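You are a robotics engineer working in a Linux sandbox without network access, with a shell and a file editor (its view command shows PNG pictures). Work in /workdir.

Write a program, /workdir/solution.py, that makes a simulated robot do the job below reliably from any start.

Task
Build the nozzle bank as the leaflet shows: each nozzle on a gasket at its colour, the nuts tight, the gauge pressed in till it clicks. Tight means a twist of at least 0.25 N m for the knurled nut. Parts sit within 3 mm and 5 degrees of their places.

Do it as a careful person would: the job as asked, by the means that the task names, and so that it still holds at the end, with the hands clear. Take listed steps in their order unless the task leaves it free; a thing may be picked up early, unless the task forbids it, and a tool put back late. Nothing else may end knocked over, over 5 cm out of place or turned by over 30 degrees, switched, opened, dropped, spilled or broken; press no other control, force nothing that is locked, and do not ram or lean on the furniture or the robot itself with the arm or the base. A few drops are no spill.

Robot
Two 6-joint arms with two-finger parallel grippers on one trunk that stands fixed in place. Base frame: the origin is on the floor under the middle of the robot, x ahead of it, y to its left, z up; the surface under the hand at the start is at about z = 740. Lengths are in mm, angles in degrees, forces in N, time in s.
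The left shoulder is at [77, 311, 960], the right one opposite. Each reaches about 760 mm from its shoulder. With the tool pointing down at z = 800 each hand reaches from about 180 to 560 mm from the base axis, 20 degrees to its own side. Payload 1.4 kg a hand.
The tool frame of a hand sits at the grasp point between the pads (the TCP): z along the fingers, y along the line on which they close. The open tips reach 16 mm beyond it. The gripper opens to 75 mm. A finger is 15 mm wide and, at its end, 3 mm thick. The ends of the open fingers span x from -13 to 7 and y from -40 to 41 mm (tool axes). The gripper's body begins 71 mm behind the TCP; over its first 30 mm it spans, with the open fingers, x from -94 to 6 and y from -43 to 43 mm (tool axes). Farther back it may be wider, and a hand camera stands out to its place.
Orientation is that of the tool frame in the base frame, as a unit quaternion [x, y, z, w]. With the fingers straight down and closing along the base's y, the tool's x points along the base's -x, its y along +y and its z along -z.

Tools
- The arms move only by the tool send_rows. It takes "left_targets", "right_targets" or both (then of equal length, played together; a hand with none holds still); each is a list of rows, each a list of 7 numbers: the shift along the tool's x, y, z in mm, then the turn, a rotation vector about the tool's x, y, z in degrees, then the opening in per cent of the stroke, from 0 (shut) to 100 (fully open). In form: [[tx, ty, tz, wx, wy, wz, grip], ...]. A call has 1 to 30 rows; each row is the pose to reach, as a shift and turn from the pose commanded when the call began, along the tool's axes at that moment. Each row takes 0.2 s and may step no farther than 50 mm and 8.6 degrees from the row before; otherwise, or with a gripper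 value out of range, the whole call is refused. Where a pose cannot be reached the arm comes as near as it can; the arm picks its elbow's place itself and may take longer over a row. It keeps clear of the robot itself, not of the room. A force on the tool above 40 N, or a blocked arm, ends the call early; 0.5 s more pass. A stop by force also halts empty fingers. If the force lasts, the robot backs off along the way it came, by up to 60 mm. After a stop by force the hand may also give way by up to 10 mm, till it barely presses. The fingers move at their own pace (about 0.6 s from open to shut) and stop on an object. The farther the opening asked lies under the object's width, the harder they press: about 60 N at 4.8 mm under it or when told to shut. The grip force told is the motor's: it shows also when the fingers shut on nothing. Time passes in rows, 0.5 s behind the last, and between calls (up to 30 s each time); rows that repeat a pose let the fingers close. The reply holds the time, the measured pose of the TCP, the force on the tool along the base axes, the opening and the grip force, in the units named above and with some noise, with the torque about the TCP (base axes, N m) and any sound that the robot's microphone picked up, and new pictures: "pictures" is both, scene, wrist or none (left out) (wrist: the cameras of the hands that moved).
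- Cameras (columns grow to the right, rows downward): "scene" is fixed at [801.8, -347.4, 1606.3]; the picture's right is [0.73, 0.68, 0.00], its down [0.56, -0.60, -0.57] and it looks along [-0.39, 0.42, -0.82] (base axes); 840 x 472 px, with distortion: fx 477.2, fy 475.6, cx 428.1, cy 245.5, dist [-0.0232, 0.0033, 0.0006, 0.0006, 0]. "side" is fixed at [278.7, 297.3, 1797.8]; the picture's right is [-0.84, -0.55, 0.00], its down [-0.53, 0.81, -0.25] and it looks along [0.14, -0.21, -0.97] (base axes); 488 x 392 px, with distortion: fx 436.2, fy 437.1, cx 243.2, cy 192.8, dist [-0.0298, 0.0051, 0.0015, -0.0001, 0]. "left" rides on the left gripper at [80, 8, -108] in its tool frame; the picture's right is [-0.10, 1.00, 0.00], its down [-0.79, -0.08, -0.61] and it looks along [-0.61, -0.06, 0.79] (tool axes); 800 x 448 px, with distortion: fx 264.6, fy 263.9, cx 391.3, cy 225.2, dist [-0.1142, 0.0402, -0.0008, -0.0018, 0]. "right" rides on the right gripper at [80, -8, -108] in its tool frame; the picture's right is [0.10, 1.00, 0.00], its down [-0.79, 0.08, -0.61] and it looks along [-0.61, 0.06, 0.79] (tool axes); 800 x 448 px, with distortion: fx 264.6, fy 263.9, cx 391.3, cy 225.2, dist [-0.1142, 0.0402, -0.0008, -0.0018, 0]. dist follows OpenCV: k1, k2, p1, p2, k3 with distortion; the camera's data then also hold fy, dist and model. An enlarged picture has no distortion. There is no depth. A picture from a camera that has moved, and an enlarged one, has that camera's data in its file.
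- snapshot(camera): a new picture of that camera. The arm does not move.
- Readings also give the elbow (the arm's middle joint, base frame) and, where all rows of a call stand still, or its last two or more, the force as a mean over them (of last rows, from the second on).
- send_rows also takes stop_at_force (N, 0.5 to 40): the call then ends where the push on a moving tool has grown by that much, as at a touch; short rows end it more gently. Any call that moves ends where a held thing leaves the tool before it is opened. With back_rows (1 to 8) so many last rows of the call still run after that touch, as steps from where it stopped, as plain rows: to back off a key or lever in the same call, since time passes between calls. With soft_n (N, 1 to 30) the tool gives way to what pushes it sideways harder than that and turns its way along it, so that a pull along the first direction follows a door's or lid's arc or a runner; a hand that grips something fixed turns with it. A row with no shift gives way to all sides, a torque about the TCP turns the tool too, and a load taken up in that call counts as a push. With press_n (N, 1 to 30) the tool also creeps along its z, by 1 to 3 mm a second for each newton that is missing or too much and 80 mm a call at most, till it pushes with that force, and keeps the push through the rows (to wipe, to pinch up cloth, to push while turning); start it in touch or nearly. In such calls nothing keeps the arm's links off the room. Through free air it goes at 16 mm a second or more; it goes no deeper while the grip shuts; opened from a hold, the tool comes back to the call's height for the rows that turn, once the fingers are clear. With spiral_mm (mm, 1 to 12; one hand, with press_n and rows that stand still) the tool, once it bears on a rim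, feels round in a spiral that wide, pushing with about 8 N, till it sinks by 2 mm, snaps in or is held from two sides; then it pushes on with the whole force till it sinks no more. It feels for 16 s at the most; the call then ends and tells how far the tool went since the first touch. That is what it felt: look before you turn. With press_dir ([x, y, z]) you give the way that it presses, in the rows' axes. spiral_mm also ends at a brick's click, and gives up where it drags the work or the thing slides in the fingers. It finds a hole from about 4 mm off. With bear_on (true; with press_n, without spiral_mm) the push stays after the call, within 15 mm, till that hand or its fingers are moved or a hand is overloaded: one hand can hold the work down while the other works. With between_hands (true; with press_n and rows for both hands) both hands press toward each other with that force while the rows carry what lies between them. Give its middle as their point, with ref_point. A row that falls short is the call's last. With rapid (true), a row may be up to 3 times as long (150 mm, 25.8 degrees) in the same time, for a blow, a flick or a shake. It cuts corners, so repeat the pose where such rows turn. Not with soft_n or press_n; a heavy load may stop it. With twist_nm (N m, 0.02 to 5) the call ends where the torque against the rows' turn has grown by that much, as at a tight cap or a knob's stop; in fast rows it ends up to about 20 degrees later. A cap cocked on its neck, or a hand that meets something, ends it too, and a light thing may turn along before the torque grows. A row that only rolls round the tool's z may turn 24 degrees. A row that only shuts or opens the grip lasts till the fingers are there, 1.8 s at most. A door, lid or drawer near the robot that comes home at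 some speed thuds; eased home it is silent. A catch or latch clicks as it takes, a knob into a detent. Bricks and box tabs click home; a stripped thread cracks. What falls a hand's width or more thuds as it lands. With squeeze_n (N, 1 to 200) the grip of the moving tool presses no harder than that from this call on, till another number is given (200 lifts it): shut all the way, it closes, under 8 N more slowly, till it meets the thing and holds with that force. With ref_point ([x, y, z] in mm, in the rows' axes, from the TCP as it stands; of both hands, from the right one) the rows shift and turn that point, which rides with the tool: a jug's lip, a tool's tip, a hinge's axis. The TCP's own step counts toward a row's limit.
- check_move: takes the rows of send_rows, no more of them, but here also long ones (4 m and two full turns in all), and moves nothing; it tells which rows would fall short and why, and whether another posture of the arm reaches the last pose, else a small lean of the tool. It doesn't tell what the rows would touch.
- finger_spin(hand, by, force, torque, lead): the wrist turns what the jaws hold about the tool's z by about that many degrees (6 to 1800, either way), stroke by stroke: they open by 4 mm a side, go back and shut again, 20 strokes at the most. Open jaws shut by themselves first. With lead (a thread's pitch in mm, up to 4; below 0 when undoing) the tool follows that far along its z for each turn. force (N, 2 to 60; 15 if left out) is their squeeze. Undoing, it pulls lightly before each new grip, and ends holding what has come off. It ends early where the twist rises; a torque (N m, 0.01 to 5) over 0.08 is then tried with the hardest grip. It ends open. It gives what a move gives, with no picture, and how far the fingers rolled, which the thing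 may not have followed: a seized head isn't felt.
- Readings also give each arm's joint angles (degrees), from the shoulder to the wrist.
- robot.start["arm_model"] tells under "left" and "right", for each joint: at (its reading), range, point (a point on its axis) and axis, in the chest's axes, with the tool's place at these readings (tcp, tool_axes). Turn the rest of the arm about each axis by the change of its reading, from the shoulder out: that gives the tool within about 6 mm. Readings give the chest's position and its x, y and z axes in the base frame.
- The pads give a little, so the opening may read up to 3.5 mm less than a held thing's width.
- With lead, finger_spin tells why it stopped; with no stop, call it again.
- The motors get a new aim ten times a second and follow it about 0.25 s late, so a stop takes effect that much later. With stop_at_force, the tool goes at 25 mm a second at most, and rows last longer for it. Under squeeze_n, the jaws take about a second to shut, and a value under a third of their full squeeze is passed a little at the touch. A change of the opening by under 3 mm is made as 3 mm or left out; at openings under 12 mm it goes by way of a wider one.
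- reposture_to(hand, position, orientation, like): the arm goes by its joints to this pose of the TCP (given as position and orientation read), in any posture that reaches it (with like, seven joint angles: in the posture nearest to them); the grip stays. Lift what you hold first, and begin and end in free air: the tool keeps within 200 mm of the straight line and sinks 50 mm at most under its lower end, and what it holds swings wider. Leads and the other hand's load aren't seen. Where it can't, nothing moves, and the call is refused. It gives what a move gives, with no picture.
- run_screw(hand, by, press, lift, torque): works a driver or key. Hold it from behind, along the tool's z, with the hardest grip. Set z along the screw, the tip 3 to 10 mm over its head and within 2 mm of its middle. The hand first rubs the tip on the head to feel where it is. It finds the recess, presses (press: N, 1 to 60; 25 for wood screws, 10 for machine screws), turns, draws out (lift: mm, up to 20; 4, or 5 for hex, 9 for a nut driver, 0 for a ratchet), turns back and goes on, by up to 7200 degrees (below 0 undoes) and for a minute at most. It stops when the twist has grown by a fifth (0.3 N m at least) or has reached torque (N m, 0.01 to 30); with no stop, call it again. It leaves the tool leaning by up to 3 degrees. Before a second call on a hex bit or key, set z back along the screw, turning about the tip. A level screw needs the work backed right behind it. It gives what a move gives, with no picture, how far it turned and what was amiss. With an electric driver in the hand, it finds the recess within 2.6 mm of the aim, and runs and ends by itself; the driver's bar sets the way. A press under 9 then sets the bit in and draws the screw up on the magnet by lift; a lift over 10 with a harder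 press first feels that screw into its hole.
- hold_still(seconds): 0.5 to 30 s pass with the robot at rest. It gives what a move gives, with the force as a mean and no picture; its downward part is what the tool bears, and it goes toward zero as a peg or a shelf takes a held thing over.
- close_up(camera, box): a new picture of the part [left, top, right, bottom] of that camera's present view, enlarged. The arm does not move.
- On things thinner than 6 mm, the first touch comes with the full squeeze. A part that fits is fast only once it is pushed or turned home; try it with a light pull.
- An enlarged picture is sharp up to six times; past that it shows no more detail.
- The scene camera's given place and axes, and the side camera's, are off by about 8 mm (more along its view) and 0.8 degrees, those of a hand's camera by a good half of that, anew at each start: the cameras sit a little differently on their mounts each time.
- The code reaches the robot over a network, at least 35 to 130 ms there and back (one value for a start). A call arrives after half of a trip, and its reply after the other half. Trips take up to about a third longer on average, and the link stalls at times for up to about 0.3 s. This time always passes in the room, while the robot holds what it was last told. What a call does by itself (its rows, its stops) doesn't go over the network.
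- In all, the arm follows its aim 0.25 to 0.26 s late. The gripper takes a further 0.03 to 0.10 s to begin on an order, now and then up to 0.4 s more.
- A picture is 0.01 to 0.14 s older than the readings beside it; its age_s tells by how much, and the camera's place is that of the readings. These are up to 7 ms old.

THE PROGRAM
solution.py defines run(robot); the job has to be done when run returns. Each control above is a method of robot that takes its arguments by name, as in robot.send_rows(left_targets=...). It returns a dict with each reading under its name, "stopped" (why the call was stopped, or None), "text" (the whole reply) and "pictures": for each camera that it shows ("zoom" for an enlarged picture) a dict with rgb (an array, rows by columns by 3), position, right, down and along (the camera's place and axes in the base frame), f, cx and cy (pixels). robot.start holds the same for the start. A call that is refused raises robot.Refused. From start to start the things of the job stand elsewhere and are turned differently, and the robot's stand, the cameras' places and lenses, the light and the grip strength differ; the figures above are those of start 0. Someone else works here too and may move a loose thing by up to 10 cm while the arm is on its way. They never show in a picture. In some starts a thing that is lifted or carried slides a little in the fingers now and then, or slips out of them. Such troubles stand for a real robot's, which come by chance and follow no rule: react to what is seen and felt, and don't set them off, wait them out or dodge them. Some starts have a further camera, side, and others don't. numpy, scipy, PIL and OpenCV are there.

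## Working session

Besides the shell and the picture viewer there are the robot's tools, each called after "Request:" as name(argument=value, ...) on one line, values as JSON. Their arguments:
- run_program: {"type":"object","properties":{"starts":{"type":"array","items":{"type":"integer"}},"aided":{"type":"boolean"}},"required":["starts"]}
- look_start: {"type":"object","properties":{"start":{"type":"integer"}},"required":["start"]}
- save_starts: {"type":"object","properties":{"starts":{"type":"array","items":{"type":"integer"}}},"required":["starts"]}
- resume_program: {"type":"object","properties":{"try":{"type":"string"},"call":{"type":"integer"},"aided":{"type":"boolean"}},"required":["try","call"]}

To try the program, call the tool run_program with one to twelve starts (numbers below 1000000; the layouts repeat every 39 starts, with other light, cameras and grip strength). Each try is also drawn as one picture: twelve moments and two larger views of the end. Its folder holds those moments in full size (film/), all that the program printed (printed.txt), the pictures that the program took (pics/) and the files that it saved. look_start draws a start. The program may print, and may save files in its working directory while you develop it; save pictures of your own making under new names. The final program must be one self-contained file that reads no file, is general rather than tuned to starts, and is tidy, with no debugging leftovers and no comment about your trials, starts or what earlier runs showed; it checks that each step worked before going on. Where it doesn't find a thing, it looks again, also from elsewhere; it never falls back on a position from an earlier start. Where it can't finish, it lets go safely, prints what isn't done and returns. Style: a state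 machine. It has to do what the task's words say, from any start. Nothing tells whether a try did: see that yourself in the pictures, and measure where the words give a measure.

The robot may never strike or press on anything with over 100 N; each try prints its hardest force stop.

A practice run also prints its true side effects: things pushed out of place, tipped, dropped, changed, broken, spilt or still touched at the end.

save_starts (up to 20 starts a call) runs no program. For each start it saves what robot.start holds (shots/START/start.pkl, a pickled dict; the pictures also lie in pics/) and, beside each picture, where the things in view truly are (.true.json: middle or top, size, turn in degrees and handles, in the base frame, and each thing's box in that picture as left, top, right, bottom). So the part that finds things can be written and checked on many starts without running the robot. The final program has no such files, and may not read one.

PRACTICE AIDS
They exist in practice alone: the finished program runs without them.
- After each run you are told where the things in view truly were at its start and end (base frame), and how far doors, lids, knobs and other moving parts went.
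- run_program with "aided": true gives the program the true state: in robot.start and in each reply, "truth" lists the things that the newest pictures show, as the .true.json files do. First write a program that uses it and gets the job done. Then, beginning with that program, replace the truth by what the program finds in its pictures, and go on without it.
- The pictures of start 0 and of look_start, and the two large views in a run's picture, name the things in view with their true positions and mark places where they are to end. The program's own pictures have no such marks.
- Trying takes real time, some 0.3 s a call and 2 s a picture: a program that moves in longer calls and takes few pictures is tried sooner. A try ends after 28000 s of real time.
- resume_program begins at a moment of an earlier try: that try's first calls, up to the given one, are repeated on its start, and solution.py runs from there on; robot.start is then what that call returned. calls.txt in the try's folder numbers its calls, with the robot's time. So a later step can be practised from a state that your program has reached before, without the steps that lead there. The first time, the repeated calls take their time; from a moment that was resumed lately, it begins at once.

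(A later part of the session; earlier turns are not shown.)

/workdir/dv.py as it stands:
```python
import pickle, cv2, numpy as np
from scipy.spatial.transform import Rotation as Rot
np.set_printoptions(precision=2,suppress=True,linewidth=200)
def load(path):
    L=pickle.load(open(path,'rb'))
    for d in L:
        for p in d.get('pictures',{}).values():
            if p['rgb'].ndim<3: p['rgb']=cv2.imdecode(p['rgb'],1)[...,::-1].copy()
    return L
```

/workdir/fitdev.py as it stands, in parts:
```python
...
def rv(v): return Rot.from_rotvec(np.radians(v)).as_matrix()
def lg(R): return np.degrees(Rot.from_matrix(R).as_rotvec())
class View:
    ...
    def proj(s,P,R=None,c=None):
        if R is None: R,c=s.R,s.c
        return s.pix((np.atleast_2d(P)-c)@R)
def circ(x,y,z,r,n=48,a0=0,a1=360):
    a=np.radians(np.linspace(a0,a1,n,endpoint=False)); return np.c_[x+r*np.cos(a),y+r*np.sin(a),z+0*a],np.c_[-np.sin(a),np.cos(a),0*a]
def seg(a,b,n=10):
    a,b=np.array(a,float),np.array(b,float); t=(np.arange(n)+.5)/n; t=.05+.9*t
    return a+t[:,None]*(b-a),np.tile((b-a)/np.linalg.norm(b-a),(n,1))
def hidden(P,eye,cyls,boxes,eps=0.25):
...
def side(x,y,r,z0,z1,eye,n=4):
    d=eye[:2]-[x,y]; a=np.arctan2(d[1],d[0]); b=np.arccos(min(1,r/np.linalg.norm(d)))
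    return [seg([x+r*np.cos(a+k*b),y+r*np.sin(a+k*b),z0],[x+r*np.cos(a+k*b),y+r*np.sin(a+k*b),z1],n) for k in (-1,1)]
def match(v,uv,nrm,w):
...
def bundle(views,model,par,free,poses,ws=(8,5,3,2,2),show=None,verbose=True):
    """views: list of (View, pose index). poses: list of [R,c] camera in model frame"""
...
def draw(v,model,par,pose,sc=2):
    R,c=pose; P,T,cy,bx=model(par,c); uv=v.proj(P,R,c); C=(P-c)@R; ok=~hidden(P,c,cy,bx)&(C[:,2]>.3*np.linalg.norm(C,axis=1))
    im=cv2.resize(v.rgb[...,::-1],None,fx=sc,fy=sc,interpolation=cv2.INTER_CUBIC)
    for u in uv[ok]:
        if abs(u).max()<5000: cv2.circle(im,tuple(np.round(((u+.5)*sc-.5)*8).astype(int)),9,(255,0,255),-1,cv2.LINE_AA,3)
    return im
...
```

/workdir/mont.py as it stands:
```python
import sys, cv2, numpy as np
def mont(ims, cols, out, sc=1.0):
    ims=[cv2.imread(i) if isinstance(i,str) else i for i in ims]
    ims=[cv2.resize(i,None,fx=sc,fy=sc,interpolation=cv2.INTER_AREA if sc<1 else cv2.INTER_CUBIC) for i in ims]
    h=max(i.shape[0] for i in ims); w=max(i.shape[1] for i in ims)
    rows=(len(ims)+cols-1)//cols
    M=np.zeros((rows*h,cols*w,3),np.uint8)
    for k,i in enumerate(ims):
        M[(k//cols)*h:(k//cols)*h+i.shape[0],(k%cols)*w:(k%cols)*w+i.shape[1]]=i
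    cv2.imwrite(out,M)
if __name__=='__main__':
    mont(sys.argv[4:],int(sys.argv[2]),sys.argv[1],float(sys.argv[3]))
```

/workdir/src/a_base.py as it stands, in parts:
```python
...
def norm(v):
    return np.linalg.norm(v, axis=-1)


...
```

Request:
run_program(starts=[21], aided=true)

```text
start 21: the program ran to its end; ended at 87 s after 72 calls; force stops 0; side effects: none; picture: runs/006_start21/film.png
truly, at the start (base frame, mm): manifold block middle [493.0, 47.0, 778.0], turned -90.0 degrees; white gasket middle [400.0, 223.0, 759.0], turned -90.0 degrees; yellow nozzle middle [460.0, 290.0, 769.0], turned -90.0 degrees; white gasket middle [400.0, 161.0, 759.0], turned -90.0 degrees; blue nozzle middle [390.0, 394.0, 769.0], turned 95.0 degrees; white gasket middle [400.0, 2.0, 759.0], turned -90.0 degrees; green nozzle middle [329.0, 270.0, 761.0], turned 41.0 degrees; white gasket middle [400.0, -60.0, 759.0], turned -90.0 degrees; red nozzle middle [460.0, 360.0, 769.0], turned -90.0 degrees; knurled nut middle [415.0, -209.0, 758.0], turned -69.0 degrees; knurled nut middle [357.0, -307.0, 755.0], turned 15.0 degrees; knurled nut middle [517.0, -193.0, 758.0], turned 98.0 degrees; knurled nut middle [523.0, -290.0, 758.0], turned -135.0 degrees; vacuum gauge middle [341.0, -128.0, 759.0], turned 139.0 degrees; nozzle bank board middle [518.0, 55.0, 754.0], turned -90.0 degrees
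truly, at the end (base frame, mm): manifold block middle [493.0, 47.0, 778.0], turned -90.0 degrees; white gasket middle [400.0, 223.0, 759.0], turned -90.0 degrees; yellow nozzle middle [460.0, 290.0, 769.0], turned -90.0 degrees; white gasket middle [400.0, 161.0, 759.0], turned -90.0 degrees; blue nozzle middle [390.0, 394.0, 769.0], turned 95.0 degrees; white gasket middle [400.0, 2.0, 759.0], turned -90.0 degrees; green nozzle middle [329.0, 270.0, 761.0], turned 41.0 degrees; white gasket middle [400.0, -60.0, 759.0], turned -90.0 degrees; red nozzle middle [460.0, 360.0, 769.0], turned -90.0 degrees; knurled nut middle [415.0, -209.0, 758.0], turned -69.0 degrees; knurled nut middle [357.0, -307.0, 755.0], turned 15.0 degrees; knurled nut middle [517.0, -193.0, 758.0], turned 98.0 degrees; knurled nut middle [523.0, -290.0, 758.0], turned -135.0 degrees; vacuum gauge middle [341.0, -128.0, 759.0], turned 139.0 degrees; nozzle bank board middle [518.0, 55.0, 754.0], turned -90.0 degrees
-7.  4.] w 75.0 q [41.3 29.7  0.  94.3 55.9 90.  -4.1] None
   # 0 err [19.6, 15.8, 34.6] qe [3.64, 2.46, 4.7, -7.05, -0.04, 4.03] lag [3.94, 3.36, 4.0, -6.35, -0.1, 3.91]
s left t 78.3 cmd [291.7  64.3 805.8] err [20.6 18.1 39.6] rot [-0.7 -0.5 -0.3] F [-0.7 -0.3  0.8] M [ 0.  4. -2.] w 75.0 q [41.4 31.4  0.  96.3 55.  90.1 -3.9] None
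   # 1 err [11.3, 22.9, 18.4] qe [3.6, 0.88, 2.66, -6.11, -0.1, 3.88] lag [4.1, 4.24, 3.36, -6.81, -0.06, 4.43]
s left t 79.4 cmd [277.9  44.2 788. ] err [21.4 18.2 39.6] rot [-0.4 -0.3 -0.4] F [1.4 0.6 0.5] M [ 3.  7. -3.] w 75.0 q [44.9 31.8  0.  99.6 49.  90.1 -0.1] None
   # 2 err [-1.7, 2.9, 0.6] qe [0.07, 0.42, -0.59, -0.13, -0.12, 0.1] lag [4.17, 4.66, 2.78, -6.94, -0.03, 4.53]
s left t 80.4 cmd [274.4  47.8 783.9] err [21.4 19.3 40.3] rot [-0.2 -0.6  0.5] F [-0.3  1.   1.5] M [10.  3.  5.] w 75.0 q [ 44.8  31.8   0.  100.6  48.9  90.   -1.9] None
   # 3 err [-5.2, 7.6, -2.8] qe [0.1, 0.4, -1.62, 0.03, 0.1, 1.87] lag [4.27, 5.06, 2.38, -6.92, -0.45, 3.76]
s left t 81.4 cmd [273.7  46.3 783.4] err [20.2 20.4 37.7] rot [-0.2 -0.2 -0.2] F [-0.5  1.3  1.1] M [ 3.  5. -3.] w 75.0 q [ 45.   32.3   0.  100.7  48.7  90.1   0. ] None
   # 4 err [-7.1, 7.2, -5.9] qe [-0.02, -0.13, -1.67, 0.15, -0.07, 0.01] lag [4.3, 4.86, 1.92, -6.51, -0.12, 4.54]
time_s: 82.6
left_position: [304.6, 300.7, 897.8]
left_orientation: [-0.002, 1.0, 0.004, 0.002]
left_force: [3.6, -1.1, -1.3]
left_moment: [0.05, -0.13, 0.03]
left_grip_width: 75.0
left_finger_force: 0.1
left_joint angles: [0.2, 6.6, 0.0, 116.6, 56.6, 90.5, 0.3]
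left_elbow: [109.9, 300.0, 1222.1]
right_position: [152.8, -250.9, 917.0]
right_orientation: [0.233, 0.973, 0.0, 0.005]
right_force: [0.0, 1.2, 0.8]
right_moment: [0.02, -0.07, -0.04]
right_grip_width: 29.8
right_finger_force: 0.0
right_joint angles: [12.8, -31.6, 0.0, 141.5, 69.4, 90.3, 39.8]
right_elbow: [-55.1, -326.0, 1184.8]
chest position: [-0.0, -0.1, 960.1]
chest axes: [[1.0, 0.0001, 0.0], [-0.0001, 1.0, 0.0], [0.0, 0.0, 1.0]]
 left t 84.0 cmd [300. 300. 900.] err [ 4.6  0.8 -2.4] rot [ 0.5 -0.2  0.1] F [ 3.7  0.1 -0.9] M [ 4. -6.  6.] w 75.0 q [  0.1   6.6   0.  116.7  56.6  90.5   0.3] None
 left t 85.3 cmd [300. 300. 930.] err [-1.8  0.7 -4.4] rot [0.5 0.6 0.1] F [-0.3 -0.6 -2.3] M [ 5. -8.  5.] w 75.0 q [  0.2   4.2   0.  112.8  63.6  90.5   0.3] None
 left t 86.7 cmd [300. 300. 900.] err [-0.3  0.8  6.2] rot [ 0.5 -0.3  0.1] F [ 0.5 -0.9  2.1] M [9. 8. 5.] w 75.0 q [  0.1   4.7   0.  116.7  58.3  90.5   0.3] None
```

```bash
cd /workdir; D=$(ls -d runs/* | tail -1); head -8 $D/printed.txt | cut -c1-400; grep '#' $D/printed.txt | tr -d ','; tail -3 $D/printed.txt | cut -c1-100; ls $D/pics | grep png | tr '\n' ' '
```

```text
every row is in reach
left hand would fall short: row 1 (row 1: joint 4 at its end (1 is at the shoulder); short by 385.0 mm and 0.0 degrees; no clear posture reaches the last pose from here)
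 left t 2.3 cmd [250. 330. 880.] err [-1.7 -1.7  5.2] rot [-0.1 -0.3  0.4] F [-2.9 -1.   1.8] M [-11.   1.   7.] w 75.0 q [ -5.7  19.9   0.  113.   71.7  92.   -4.8] None
fing left t 3.9 cmd [250. 330. 880.] err [-1.8 -1.7  5. ] rot [-0.1 -0.2  0.4] F [-0.6  0.1  1.8] M [-3.  6.  6.] w 75.0 q [ -5.7  20.    0.  113.1  71.6  92.   -4.8] None
fing left t 5.8 cmd [250. 330. 880.] err [-1.9 -1.9  4.4] rot [-0.1 -0.3  0.4] F [0.8 0.4 0.7] M [-1.  7.  3.] w 53.0 q [ -5.6  20.    0.  113.2  71.4  92.1  -4.8] None
fing left t 7.6 cmd [250. 330. 880.] err [-2.  -1.5  4.3] rot [-0.3 -0.3  0.1] F [ 1.4 -0.3  0.5] M [-2.  5.  6.] w 30.1 q [ -5.7  20.    0.  113.2  71.4  92.   -5.1] None
fing left t 9.5 cmd [250. 330. 880.] err [-2.  -1.4  4.3] rot [-0.3 -0.3  0.2] F [ 1.  -0.2  1.7] M [-4.  8.  4.] w 8.1 q [ -5.7  20.    0.  113.2  71.4  92.1  -5.1] None
 left t 11.2 cmd [250. 330. 900.] err [-0.9  0.8  0.2] rot [0.3 0.8 0.2] F [-0.5 -0.7 -0.6] M [ 6.  1. -1.] w 75.0 q [ -7.3  -4.3   0.  127.4  57.7  90.5  -7. ] None
# target [0 0 0]
   # 0 err [17.9 21.9 31.8] qe [4.19 2.77 3.44 -6.64 -0.22 3.75] lag [4.49 3.67 4.14 -7.34 0.33 4.3]
   # 1 err [-4.6 4.0 1.2] qe [-0.04 1.24 -1.7 0.39 0.15 0.35] lag [4.44 4.91 2.44 -6.95 -0.4 4.64]
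   # 2 err [11.1 24.7 12.8] qe [4.23 -0.75 3.5 -6.79 -0.33 -0.03] lag [3.93 4.17 2.8 -6.09 0.0 4.61]
   # 3 err [9.4 -9.3 23.6] qe [-0.07 3.37 1.25 -0.32 0.26 1.63] lag [4.37 2.47 3.69 -7.26 -0.14 3.7]
   # 4 err [-2.5 2.9 -0.1] qe [0.07 0.72 -1.19 0.46 0.0 -0.16] lag [4.0 4.89 2.5 -6.8 0.0 4.45]
# target [2 0 0]
   # 0 err [19.3 20.9 25.1] qe [4.17 0.99 4.38 -6.74 -0.15 4.19] lag [3.87 1.89 3.68 -6.04 -0.15 3.64]
   # 1 err [16.4 20.6 23.1] qe [3.9 0.94 3.91 -6.55 -0.04 3.97] lag [4.2 2.45 4.61 -7.25 -0.59 4.52]
   # 2 err [-4.0 6.9 1.3] qe [0.29 1.17 -1.65 -0.03 -0.04 0.32] lag [4.49 3.62 2.96 -7.27 -0.02 4.84]
   # 3 err [-5.2 5.7 1.2] qe [0.1 1.06 -1.53 -0.15 0.01 -0.24] lag [4.59 4.1 2.15 -6.78 0.03 4.6]
   # 4 err [0.7 -1.1 2.2] qe [-0.07 0.52 -0.16 0.25 -0.01 0.11] lag [4.52 4.62 1.99 -7.02 -0.03 3.76]
# target [0 -1.5 0]
   # 0 err [14.3 20.2 25.1] qe [3.66 1.23 3.89 -6.97 -0.09 3.32] lag [3.96 2.13 3.19 -6.27 -0.08 3.87]
   # 1 err [11.5 22.3 22.1] qe [3.6 1.36 2.87 -6.45 -0.09 3.41] lag [4.07 2.74 3.57 -7.15 0.0 4.22]
   # 2 err [2.0 2.4 7.3] qe [0.26 1.4 -0.27 -0.41 -0.04 1.92] lag [4.32 3.51 3.31 -7.56 0.05 4.51]
   # 3 err [1.7 -1.0 5.6] qe [0.1 1.4 -0.57 0.55 0.05 0.02] lag [4.42 4.31 2.62 -7.01 0.09 4.53]
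   # 4 err [1.7 1.5 3.4] qe [0.12 0.95 -0.53 0.3 -0.04 1.89] lag [4.54 4.68 2.41 -5.97 -0.09 3.86]
# target [0 0 -3]
   # 0 err [19.3 15.7 24.3] qe [3.67 1.32 3.9 -5.47 -0.03 3.33] lag [3.97 2.22 3.2 -6.17 0.0 3.88]
   # 1 err [15.6 16.9 22.3] qe [3.43 1.18 3.49 -5.68 -0.13 2.84] lag [3.91 2.82 4.19 -6.63 -0.1 4.45]
   # 2 err [-10.5 16.7 6.6] qe [0.75 1.38 -1.31 -3.41 -0.01 0.2] lag [4.65 4.2 2.88 -7.23 -0.56 4.66]
   # 3 err [-2.6 3.0 4.2] qe [0.04 1.18 -0.85 -0.34 0.0 0.07] lag [4.69 4.71 2.35 -7.56 0.01 4.72]
   # 4 err [8.2 9.7 -1.1] qe [1.9 -0.04 -0.23 0.17 0.04 1.93] lag [4.06 4.67 2.12 -7.39 0.03 3.95]
# target [-1 1 0]
   # 0 err [15.9 19.4 30.1] qe [3.72 2.6 3.29 -6.39 -0.07 3.64] lag [4.02 1.7 3.99 -6.38 -0.11 4.19]
   # 1 err [13.9 18.3 28.9] qe [3.41 2.56 3.03 -6.2 -0.03 3.34] lag [4.78 3.46 3.96 -6.9 0.04 4.97]
   # 2 err [-5.3 3.7 3.1] qe [-0.22 1.41 -1.51 -0.05 -0.06 -0.04] lag [4.56 4.86 2.45 -6.95 -0.03 4.93]
   # 3 err [24.0 15.2 9.2] qe [4.29 -0.49 3.13 -2.57 -0.15 1.64] lag [3.99 4.37 2.43 -5.65 -0.08 3.87]
   # 4 err [2.8 -5.2 9.3] qe [-0.19 1.07 0.89 -0.54 0.15 -0.16] lag [4.37 2.76 3.35 -7.49 -0.4 4.77]
# target [0 0 -10]
   # 0 err [16.7 24.5 22.6] qe [4.3 2.03 2.22 -5.44 -0.33 3.86] lag [4.0 2.93 2.92 -6.14 0.22 4.02]
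   # 1 err [15.0 23.8 19.0] qe [4.19 1.4 2.22 -5.32 -0.03 3.75] lag [4.49 4.33 3.93 -7.37 -0.58 4.3]
   # 2 err [0.1 0.1 2.6] qe [-0.01 0.59 -0.23 -0.0 -0.03 0.17] lag [4.47 4.92 2.71 -7.37 -0.17 4.46]
   # 3 err [4.2 -2.4 8.8] qe [-0.04 -0.21 2.57 -2.61 -0.02 1.88] lag [4.21 4.7 1.87 -5.94 -0.18 3.67]
   # 4 err [9.5 -8.3 23.1] qe [0.15 3.69 0.63 0.05 0.07 0.12] lag [4.16 2.79 3.33 -7.32 -0.09 4.58]
# target [0 0 10]
   # 0 err [19.6 15.8 34.6] qe [3.64 2.46 4.7 -7.05 -0.04 4.03] lag [3.94 3.36 4.0 -6.35 -0.1 3.91]
   # 1 err [11.3 22.9 18.4] qe [3.6 0.88 2.66 -6.11 -0.1 3.88] lag [4.1 4.24 3.36 -6.81 -0.06 4.43]
   # 2 err [-1.7 2.9 0.6] qe [0.07 0.42 -0.59 -0.13 -0.12 0.1] lag [4.17 4.66 2.78 -6.94 -0.03 4.53]
   # 3 err [-5.2 7.6 -2.8] qe [0.1 0.4 -1.62 0.03 0.1 1.87] lag [4.27 5.06 2.38 -6.92 -0.45 3.76]
   # 4 err [-7.1 7.2 -5.9] qe [-0.02 -0.13 -1.67 0.15 -0.07 0.01] lag [4.3 4.86 1.92 -6.51 -0.12 4.54]
 left t 84.0 cmd [300. 300. 900.] err [ 4.6  0.8 -2.4] rot [ 0.5 -0.2  0.1] F [ 3.7  0.1 -0.9] M [ 4
 left t 85.3 cmd [300. 300. 930.] err [-1.8  0.7 -4.4] rot [0.5 0.6 0.1] F [-0.3 -0.6 -2.3] M [ 5. -
 left t 86.7 cmd [300. 300. 900.] err [-0.3  0.8  6.2] rot [ 0.5 -0.3  0.1] F [ 0.5 -0.9  2.1] M [9.
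000_left.png 000_right.png 000_scene.png 000_side.png 004_left.png 005_zoom.png 006_left.png 008_zoom.png 009_left.png 010_zoom.png 011_left.png 012_zoom.png 016_right.png 017_zoom.png 018_right.png 020_zoom.png 021_right.png 022_zoom.png 023_right.png 024_zoom.png 030_left.png 030_scene.png 031_zoom.png 032_left.png 034_left.png 035_zoom.png 
```

```bash
cd /workdir; D=runs/006_start21; sed -n 15,26p $D/printed.txt | cut -c1-330; python3 mont.py v/a.png 2 1 $D/pics/{030_scene,031_zoom,035_zoom,009_left,005_zoom,010_zoom}.png
```

```text
 right t 24.9 cmd [300. -40. 880.] err [ 1.5 -0.1  1.5] rot [ 0.3 -0.3  0.2] F [-3.8 -6.2 -1.4] M [ 8. -6.  9.] w 29.8 q [42.3 27.6  0.  92.7 59.2 89.9 42.1] None
 left t 28.6 cmd [300. 120. 900.] err [-3.6  3.6 -1.6] rot [0.8 0.6 0.8] F [-5.2  2.6 -2.2] M [4. 2. 7.] w 75.0 q [ 26.7  -2.3   0.  127.5  37.9  59.8 -57.7] None
other left t 29.6 cmd [310.  75. 905.] err [-0.4  3.   0.3] rot [ 1.  -0.3  0.2] F [-0.5  1.3  0.6] M [ 8.  5. -2.] w 75.0 q [ 29.    0.3   0.  127.2  27.   52.8 -52.2] None
other left t 30.7 cmd [330. 110. 940.] err [ 0.  -0.2 -3.8] rot [ 1.1 -0.   0.2] F [-3.2 -0.9 -3. ] M [  9. -12.   5.] w 75.0 q [ 21.5   0.4   0.  119.   41.   49.7 -61.1] None
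 right t 33.0 cmd [300. -40. 880.] err [ 0.9 -1.2  1.5] rot [  0.7  -0.1 -36.3] F [-1.9 -3.   0.1] M [ 4. -2. -8.] w 29.8 q [46.6 30.   0.  89.1 60.4 89.9  2.9] None
other left t 33.8 cmd [310.  90. 905.] err [20.5 20.  32. ] rot [ 1.  -0.1  0.3] F [-1.3 -1.2 -1.5] M [ 0. -5.  4.] w 75.0 q [ 21.5   0.4   0.  118.8  41.   49.8 -61. ] None
 left t 37.9 cmd [300. 330. 920.] err [19.4 18.5 34.1] rot [-0.3 -0.6 -0.7] F [-5.4 -1.4 -3.2] M [  2. -12. -10.] w 75.0 q [ -9.3   7.4   0.  102.5  69.6  89.5 -10. ] None
 right t 41.0 cmd [ 300. -330.  920.] err [-145.6   79.8   -2.6] rot [  0.1  -0.9 -26.8] F [2.1 1.3 1.1] M [ -3. -10.   2.] w 29.8 q [ 13.  -31.3   0.  141.2  69.3  90.3  39.8] None
 left t 43.6 cmd [300.  60. 870.] err [18.6 20.9 35.9] rot [-0.4  0.   0.6] F [-7.   7.1 -1.8] M [-8. -6.  5.] w 75.0 q [40.6 25.8  0.  89.7 64.3 89.7 -3.8] None
# target [0, 0, 0]
s left t 44.7 cmd [297.1  62.1 822.3] err [20.8 19.8 39.5] rot [-0.6 -0.1  0.2] F [ 0.7 -0.2  1.3] M [ 0. 11.  0.] w 75.0 q [40.8 28.9  0.  95.6 55.8 90.3 -3.7] None
   # 0 err [17.9, 21.9, 31.8] qe [4.19, 2.77, 3.44, -6.64, -0.22, 3.75] lag [4.49, 3.67, 4.14, -7.34, 0.33, 4.3]
```

View /workdir/v/a.png

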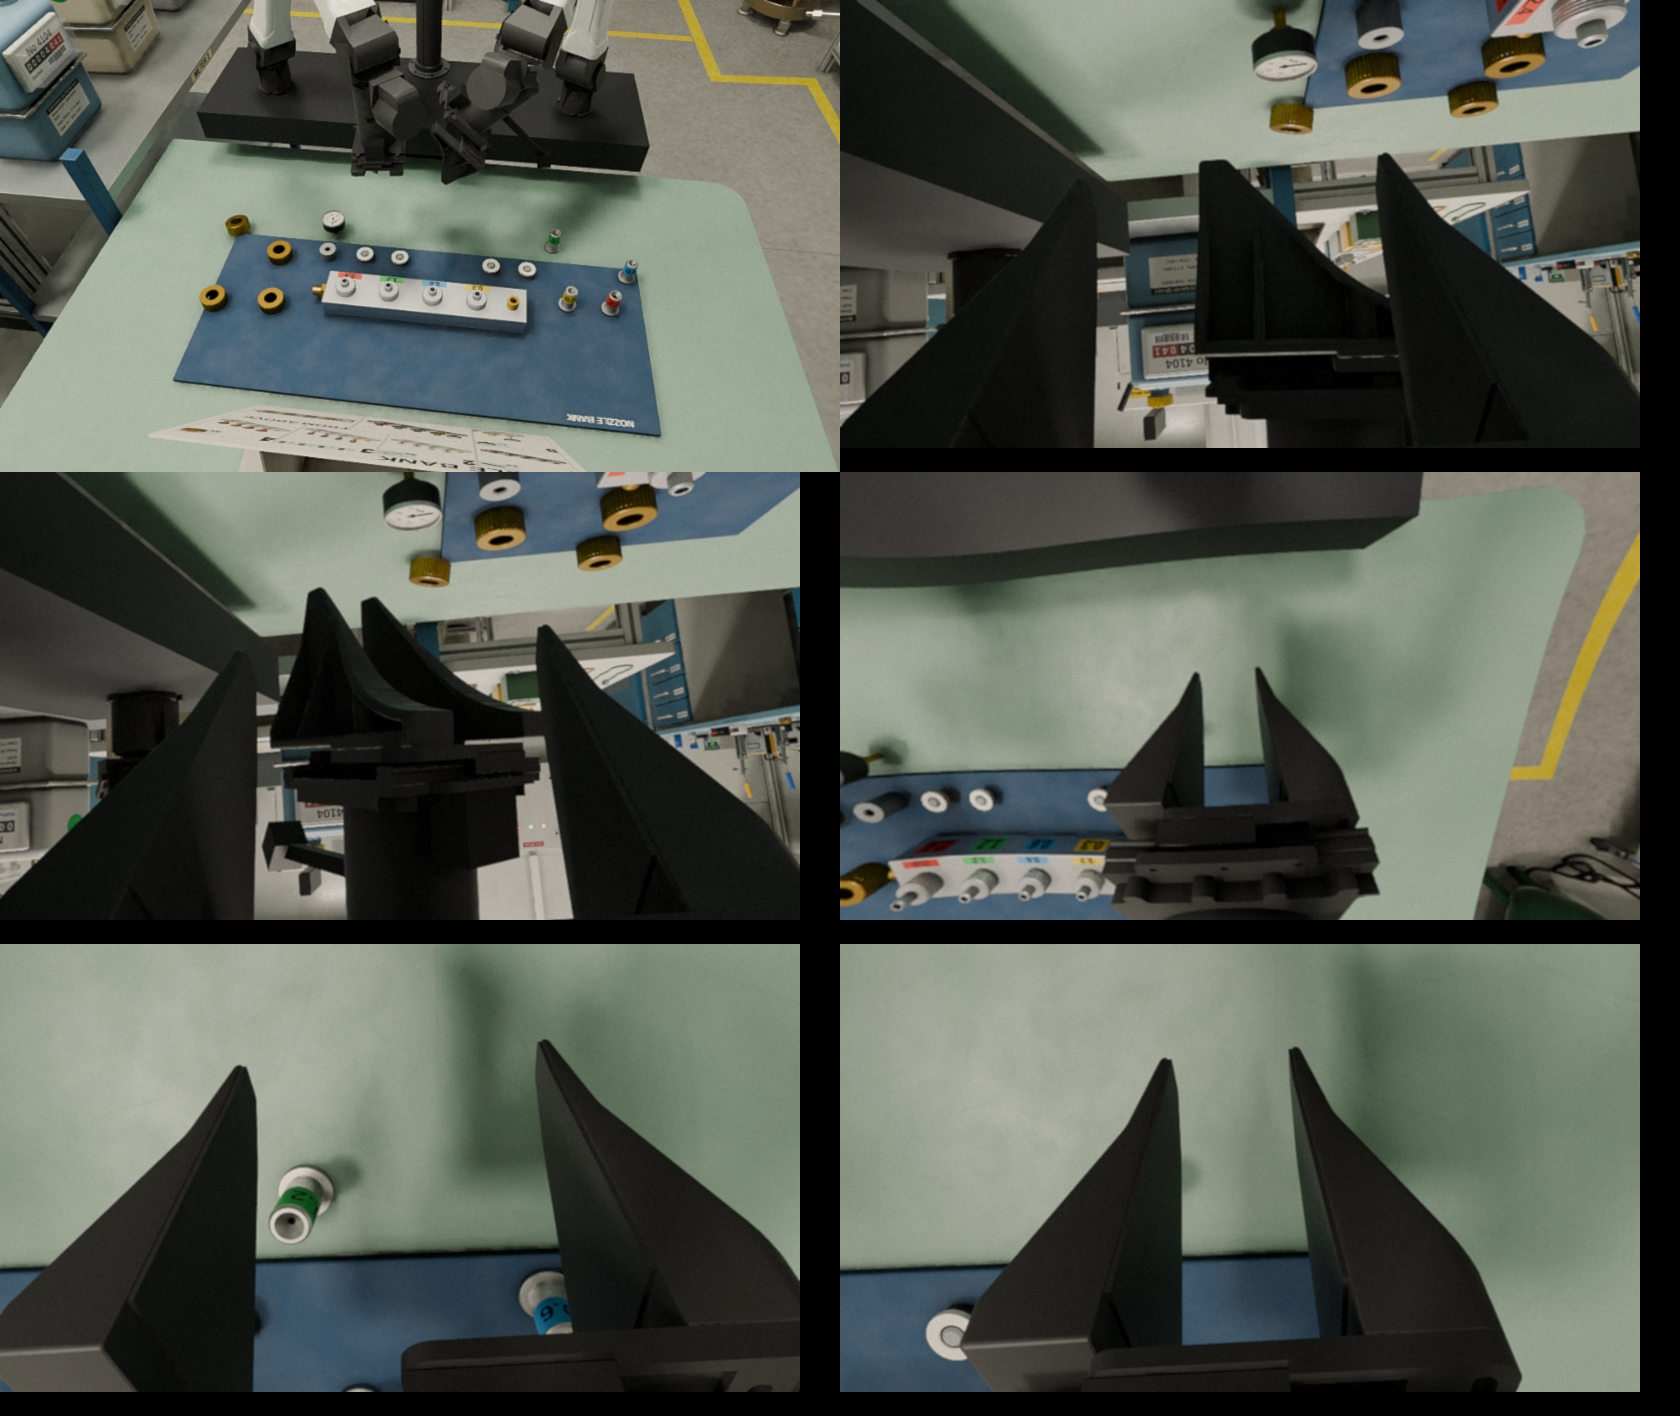

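```bash
cd /workdir; cat > t_fing.py <<'E'
from fitdev import *
from mont import mont
L=load('runs/006_start21/log.pkl')
for d in L[20:32]:
    ks=[k for k in d if not k.startswith(('left_','right_','chest')) and k not in ('text','pictures','truth','tag','hand','cp','cR','time_s','stopped')]
    if ks or d['stopped']: print(d['tag'],d['stopped'],{k:d[k] for k in ks})
ZK=[16,13,8,0,-6,-12,-20,-30,-40,-50,-60]
par={}
for i,z in enumerate(ZK):
    par['b%d'%i]=np.interp(-z,[-16,10,45,60],[3,7,24,28]); par['c%d'%i]=np.interp(-z,[-16,0,30,60],[-6,-15,-38,-75])
par['xa']=6;par['xs']=0;par['tip']=16
def mk(w):
  def model(p,eye):
    E=[]
    for s in (-1,1):
        for i in range(len(ZK)-1):
            z0,z1=ZK[i],ZK[i+1]
            E.append(seg([p['xa']+p['xs']*z0/50,s*(w/2+p['b%d'%i]),z0],[p['xa']+p['xs']*z1/50,s*(w/2+p['b%d'%(i+1)]),z1],6))
            if w>25 and z1>-45: E.append(seg([p['c%d'%i],s*w/2,z0],[p['c%d'%(i+1)],s*w/2,z1],6))
        E.append(seg([p['xa'],s*w/2,p['tip']],[p['xa'],s*(w/2+2),p['tip']],6))
        if w>25: E.append(seg([p['xa']-1,s*w/2,p['tip']],[p['c0'],s*w/2,p['tip']],6))
    return np.vstack([e[0] for e in E]),np.vstack([e[1] for e in E]),[],[]
  return model
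V=[]
for i,d in enumerate(L):
    if d['tag']=='fingz':
        e=L[i-1];h=e['hand'];V.append((View(d['pictures']['zoom']),h,e[h+'_grip_width']))
        V.append((View(e['pictures'][h]),h,e[h+'_grip_width']))
M={'left':[np.array([[-0.0985, 0.9951, 0], [-0.7869, -0.0779, -0.6121], [-0.6092, -0.0603, 0.7908]]).T,np.array([80,8,-108.])],'right':[np.array([[0.0985, 0.9951, 0], [-0.7869, 0.0779, -0.6121], [-0.6092, 0.0603, 0.7908]]).T,np.array([80,-8,-108.])]}
for h in M: M[h][0]=Rot.from_matrix(M[h][0]).as_matrix()
M0={h:list(M[h]) for h in M}
M['left'][1]=M['left'][1]+[2,.3,-.5];M['right'][1]=M['right'][1]+[-5.5,0,3]
free=[k for k in par if k not in ('tip','xa')]
for w in (25,15,10,6,4,3,2):
    obs=[]
    for v,h,g in V:
        P,T,_,_=mk(g)(par,0); R,c=M[h]; uv=v.proj(P,R,c); t=v.proj(P+.01*T,R,c)-uv; t/=np.linalg.norm(t,axis=1)[:,None]; n=t[:,::-1]*[1,-1]
        off,gr=match(v,uv,n,w if v.d is None else max(2,w/2)); ok=(gr>4)&(uv[:,1]<440)&(uv[:,0]>5)&(uv[:,0]<795); obs.append((v,h,g,ok,(uv+off[:,None]*n)[ok],n[ok]))
    def res(x):
        p=dict(par);p.update({k:par[k]+x[12+i] for i,k in enumerate(free)});o=[x[12:]*.05]
        for k,h in enumerate(M): o.append(lg(rv(x[6*k:6*k+3])@M[h][0]@M0[h][0].T)*5); o.append((M[h][1]+x[6*k+3:6*k+6]-M0[h][1])*.1)
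        for v,h,g,ok,m,n in obs:
            d=x[:6] if h=='left' else x[6:12]; o.append(((v.proj(mk(g)(p,0)[0][ok],rv(d[:3])@M[h][0],M[h][1]+d[3:])-m)*n).sum(1))
        return np.concatenate(o)
    r=least_squares(res,np.zeros(12+len(free)),loss='cauchy',f_scale=w/5,max_nfev=8);x=r.x
    for i,k in enumerate(free): par[k]+=x[12+i]
    for k,h in enumerate(M): M[h]=[rv(x[6*k:6*k+3])@M[h][0],M[h][1]+x[6*k+3:6*k+6]]
    print(w,np.median(abs(r.fun)))
print('b',[round(par['b%d'%i],2) for i in range(len(ZK))]);print('c',[round(par['c%d'%i],2) for i in range(len(ZK))],par['xs'])
for h in M: print(h,lg(M[h][0]@M0[h][0].T),M[h][1]-M0[h][1])
mont([draw(V[k][0],mk(V[k][2]),par,M[V[k][1]],1) for k in (0,4,8,13)],2,'v/a.png')
# mean over the saved starts
out=[]
for s in range(29):
    st=pickle.load(open(f'shots/{s}/start.pkl','rb'))
    for h in M:
        v=View(st['pictures'][h]); _,(p,)=bundle([(v,0)],mk(75),dict(par),[],[list(M0[h])],ws=(12,8,5,3,2),verbose=False)
        tip=np.array([0,0,8.]); out.append(np.r_[lg(p[0]@M0[h][0].T),M0[h][0]@(p[0].T@(tip-p[1]))+M0[h][1]-tip])
out=np.array(out);print(np.median(out,0),out.mean(0),out.std(0),np.median(out[::2],0),np.median(out[1::2],0))
E
time python3 t_fing.py
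```

```text
 None {"right joints allow a turn about the tool's z of": [130.0, -120.0]}
 None {"right joints allow a turn about the tool's z of": [70.0, -170.0]}
 None {"left joints allow a turn about the tool's z of": [60.0, -190.0]}
other None {"left joints allow a turn about the tool's z of": [60.0, -180.0]}
otherz None {'2.10 times; it has an f, cx and cy of its own': ''}
other None {"left joints allow a turn about the tool's z of": [50.0, -190.0]}
 None {'right hand out of reach, approached as far as the arm can': 'row 9 (row 9: the arm would meet the other arm; short by 0.0 mm and 7.0 degrees)', "right joints allow a turn about the tool's z of": [120.0, 0.0]}
other None {'left hand out of reach, approached as far as the arm can': 'row 1 (row 1: the arm would meet the other arm; short by 23.0 mm and 0.0 degrees)', "left joints allow a turn about the tool's z of": [0.0, -40.0]}
otherz None {'2.10 times; it has an f, cx and cy of its own': ''}
 None {"left joints allow a turn about the tool's z of": [110.0, -130.0]}
 None {'right hand out of reach, approached as far as the arm can': "row 13 (row 13: the arm would meet the robot's body; short by 11.0 mm and 3.0 degrees)", "right joints allow a turn about the tool's z of": [0.0, -20.0]}
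 None {"left joints allow a turn about the tool's z of": [120.0, -120.0]}
25 0.6320730888148574
15 0.36238759087744243
10 0.34742951856174636
6 0.3097943972632412
4 0.28178963090997083
3 0.27344658992322407
2 0.255164086265216
b [np.float64(2.65), np.float64(3.28), np.float64(4.13), np.float64(5.53), np.float64(6.53), np.float64(7.75), np.float64(11.11), np.float64(15.21), np.float64(19.34), np.float64(23.4), np.float64(25.11)]
c [np.float64(-4.6), np.float64(-7.43), np.float64(-12.12), np.float64(-18.79), np.float64(-22.23), np.float64(-25.94), np.float64(-31.14), np.float64(-37.28), np.float64(-43.96), np.float64(-62.67), np.float64(-75.0)] -0.11635342646430272
left [-0.25  0.35 -0.21] [-0.22  1.01  2.48]
right [ 0.07  0.02 -0.4 ] [-8.28  2.86  5.83]
[-0.2   0.17 -0.16  1.58  0.37 -2.04] [-0.9   0.09 -0.87  1.   -0.28 -1.68] [2.58 2.34 2.53 3.84 2.73 5.61] [-0.07  0.15  0.2   1.05  0.99 -2.28] [-0.38  0.22 -0.59  1.6  -0.28 -1.41]
real	0m28.904s
user	0m33.528s
sys	0m0.241s
```

View /workdir/v/a.png

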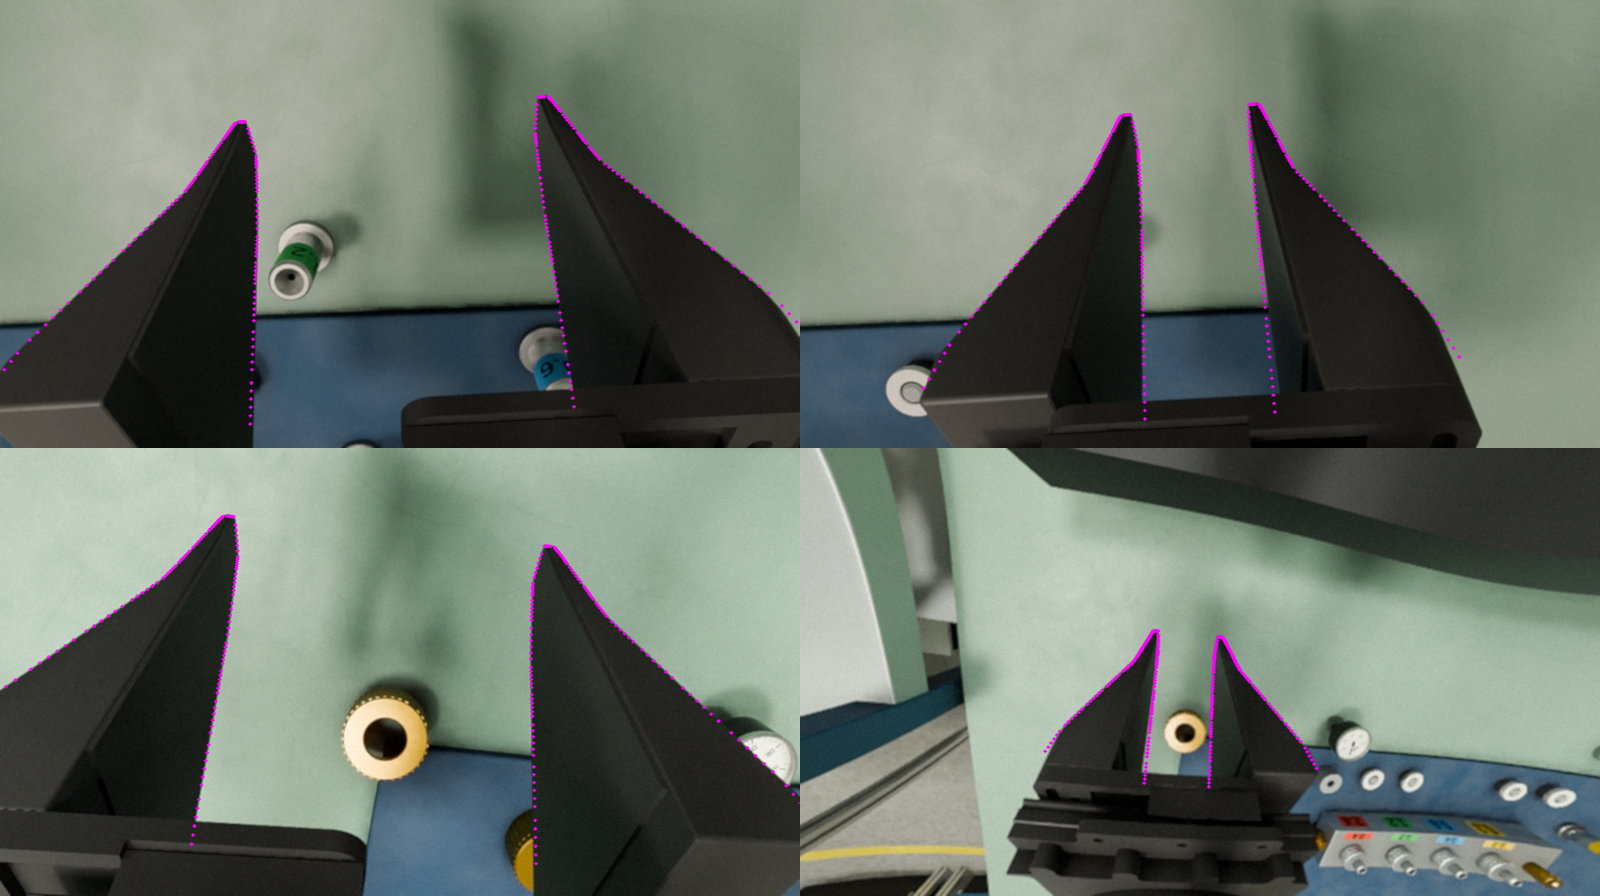

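```bash
cd /workdir; cat > geo2.py <<'E'
from fitdev import *
from mont import mont
L=load('runs/004_start5/log.pkl')
def lathe(spec,cyl):
    def model(p,eye):
        g=lambda k:p[k] if isinstance(k,str) else k
        E=[circ(0,0,g(z),g(r),60) for r,z in spec]; cy=[(0,0,g(r),g(a),g(b)) for r,a,b in cyl]
        for c in cy: E+=side(*c,eye,6)
        return np.vstack([e[0] for e in E]),np.vstack([e[1] for e in E]),cy,[]
    return model
def back(v,uv,z):
    d=v.R@np.r_[(np.array(uv)-v.pp)/v.f,1]; return v.c+d*(z-v.c[2])/d[2]
ims=[]
def go(name,idx,o,model,par,fixed,dr):
    V=[View(L[i]['pictures']['zoom']) for i in idx]; poses=[]
    for v in V:
        R=rv(dr)@v.R; c=v.c-o; best=None
        P,T,cy,bx=model(par,c); ok=~hidden(P,c,cy,bx); P,T=P[ok],T[ok]; uv=v.proj(P,R,c); t=v.proj(P+.01*T,R,c)-uv; t/=np.linalg.norm(t,axis=1)[:,None]
        gx,gy=cv2.Sobel(v.lab,-1,1,0)/8,cv2.Sobel(v.lab,-1,0,1)/8; k=(np.round(np.arctan2(t[:,0],-t[:,1])/np.pi*8)%8).astype(int)
        G=np.array([np.linalg.norm(gx*np.cos(a)+gy*np.sin(a),axis=2) for a in np.arange(8)*np.pi/8]); G=np.minimum(G/3,1)*(G>=.9*G.max(0)); G=np.array([cv2.GaussianBlur(g.astype(np.float32),(0,0),2) for g in G])
        S=np.array([[a,b] for a in range(-100,100,2) for b in range(-100,100,2)]); m=uv.mean(0)
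        for s in (.92,.96,1,1.04,1.08):
            u=np.round((uv-m)*s+m).astype(int)[None]+S[:,None]; sc=G[k[None],np.clip(u[...,1],0,447),np.clip(u[...,0],0,799)].mean(1)
            if best is None or sc.max()>best[0]: best=(sc.max(),(uv-m)*s+m+S[sc.argmax()])
        d=least_squares(lambda d:(v.proj(P,R,c+d)-best[1]).ravel(),np.zeros(3)).x; poses.append([R,c+d])
    par,poses=bundle([(v,i) for i,v in enumerate(V)],model,par,[k for k in par if k not in fixed],poses,ws=(6,5,4,3,2),verbose=False)
    print(name,{k:round(float(x),2) for k,x in par.items()})
    for v,p in list(zip(V,poses))[-2:]:
        im=draw(v,model,par,p,2); u=(v.proj([[0,0,12]],*p)[0]*2).astype(int); im=cv2.copyMakeBorder(im,300,300,300,300,0); ims.append(im[u[1]+40:u[1]+560,u[0]+90:u[0]+510])
go('noz',[4,8,6,10],[282,197,740],lathe([('rf',0),('rf','hf'),('rb','hf'),('rb','b0'),('rb','b1'),('rb','zc'),('rt',42),('ri',42)],[('rf',0,'hf'),('rb','hf','zc')]),dict(rf=14.5,hf=4,rb=9.5,b0=17,b1=38,zc=41,rt=8.3,ri=6.3),['rf'],[1.4,-1.3,1.6])
go('gas',[39,41],[452,187,757],lathe([('r',0),('r',4),('ri',4),('rp','zp')],[('r',0,4)]),dict(r=14.5,ri=7.3,rp=5,zp=4),['r'],[1.4,-1.3,1.6])
go('nut',[51,53,55],[456,-305,748],lathe([('r',0),('rt',21),('ri',21)],[('r',0,20)]),dict(r=20.3,rt=19.5,ri=10.5),['r'],[0,0,0])
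go('gauge',[59,61,63],[430,-160,748],lathe([('rs',0),('rb','z0'),('r','z1'),('r',38),('rd',38)],[('rb','z0','z1'),('r','z1',38),('rs',0,'z0')]),dict(rs=4,rb=20,z0=20,z1=35,r=20.5,rd=18.7),['r'],[0,0,0])
mont(ims,4,'v/a.png')
import json
p=json.load(open('runs/006_start21/pics/030_scene.json'));p['rgb']=np.zeros((9,9,3),np.uint8);v=View(p)
for uv in ((199,109),(227,46),(648,143),(637,74)): print(back(v,uv,919))
for uv in ((205,134),(640,171)): print([back(v,uv,z) for z in (850,860,870)])
for uv in ((176,140),(705,183),(745,205),(5,400),(839,462),(228,421),(540,455)): print('table',back(v,uv,740))
E
python3 geo2.py
```

```text
noz {'rf': 14.5, 'hf': 2.11, 'rb': 10.33, 'b0': 18.26, 'b1': 39.95, 'zc': 39.95, 'rt': 8.93, 'ri': 6.4}
gas {'r': 14.5, 'ri': 7.0, 'rp': 6.05, 'zp': 3.72}
nut {'r': 20.3, 'rt': 20.72, 'ri': 10.74}
gauge {'rs': 1.03, 'rb': 20.44, 'z0': 20.71, 'z1': 35.4, 'r': 20.5, 'rd': 18.81}
[ 213.56 -391.65  919.  ]
[  -2.36 -420.02  919.  ]
[213.13 388.79 919.  ]
[  0.6 395.5 919. ]
[array([ 197.48, -408.27,  850.  ]), array([ 209.63, -400.33,  860.  ]), array([ 221.79, -392.39,  870.  ])]
[array([203.79, 395.88, 850.  ]), array([215.85, 391.69, 860.  ]), array([227.91, 387.49, 870.  ])]
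table [  91.92 -550.32  740.  ]
table [ 92.32 567.85 740.  ]
table [148.12 632.55 740.  ]
table [ 706.73 -544.98  740.  ]
table [650.59 637.76 740.  ]
table [ 697.3  -208.65  740.  ]
table [691.37 233.82 740.  ]
```

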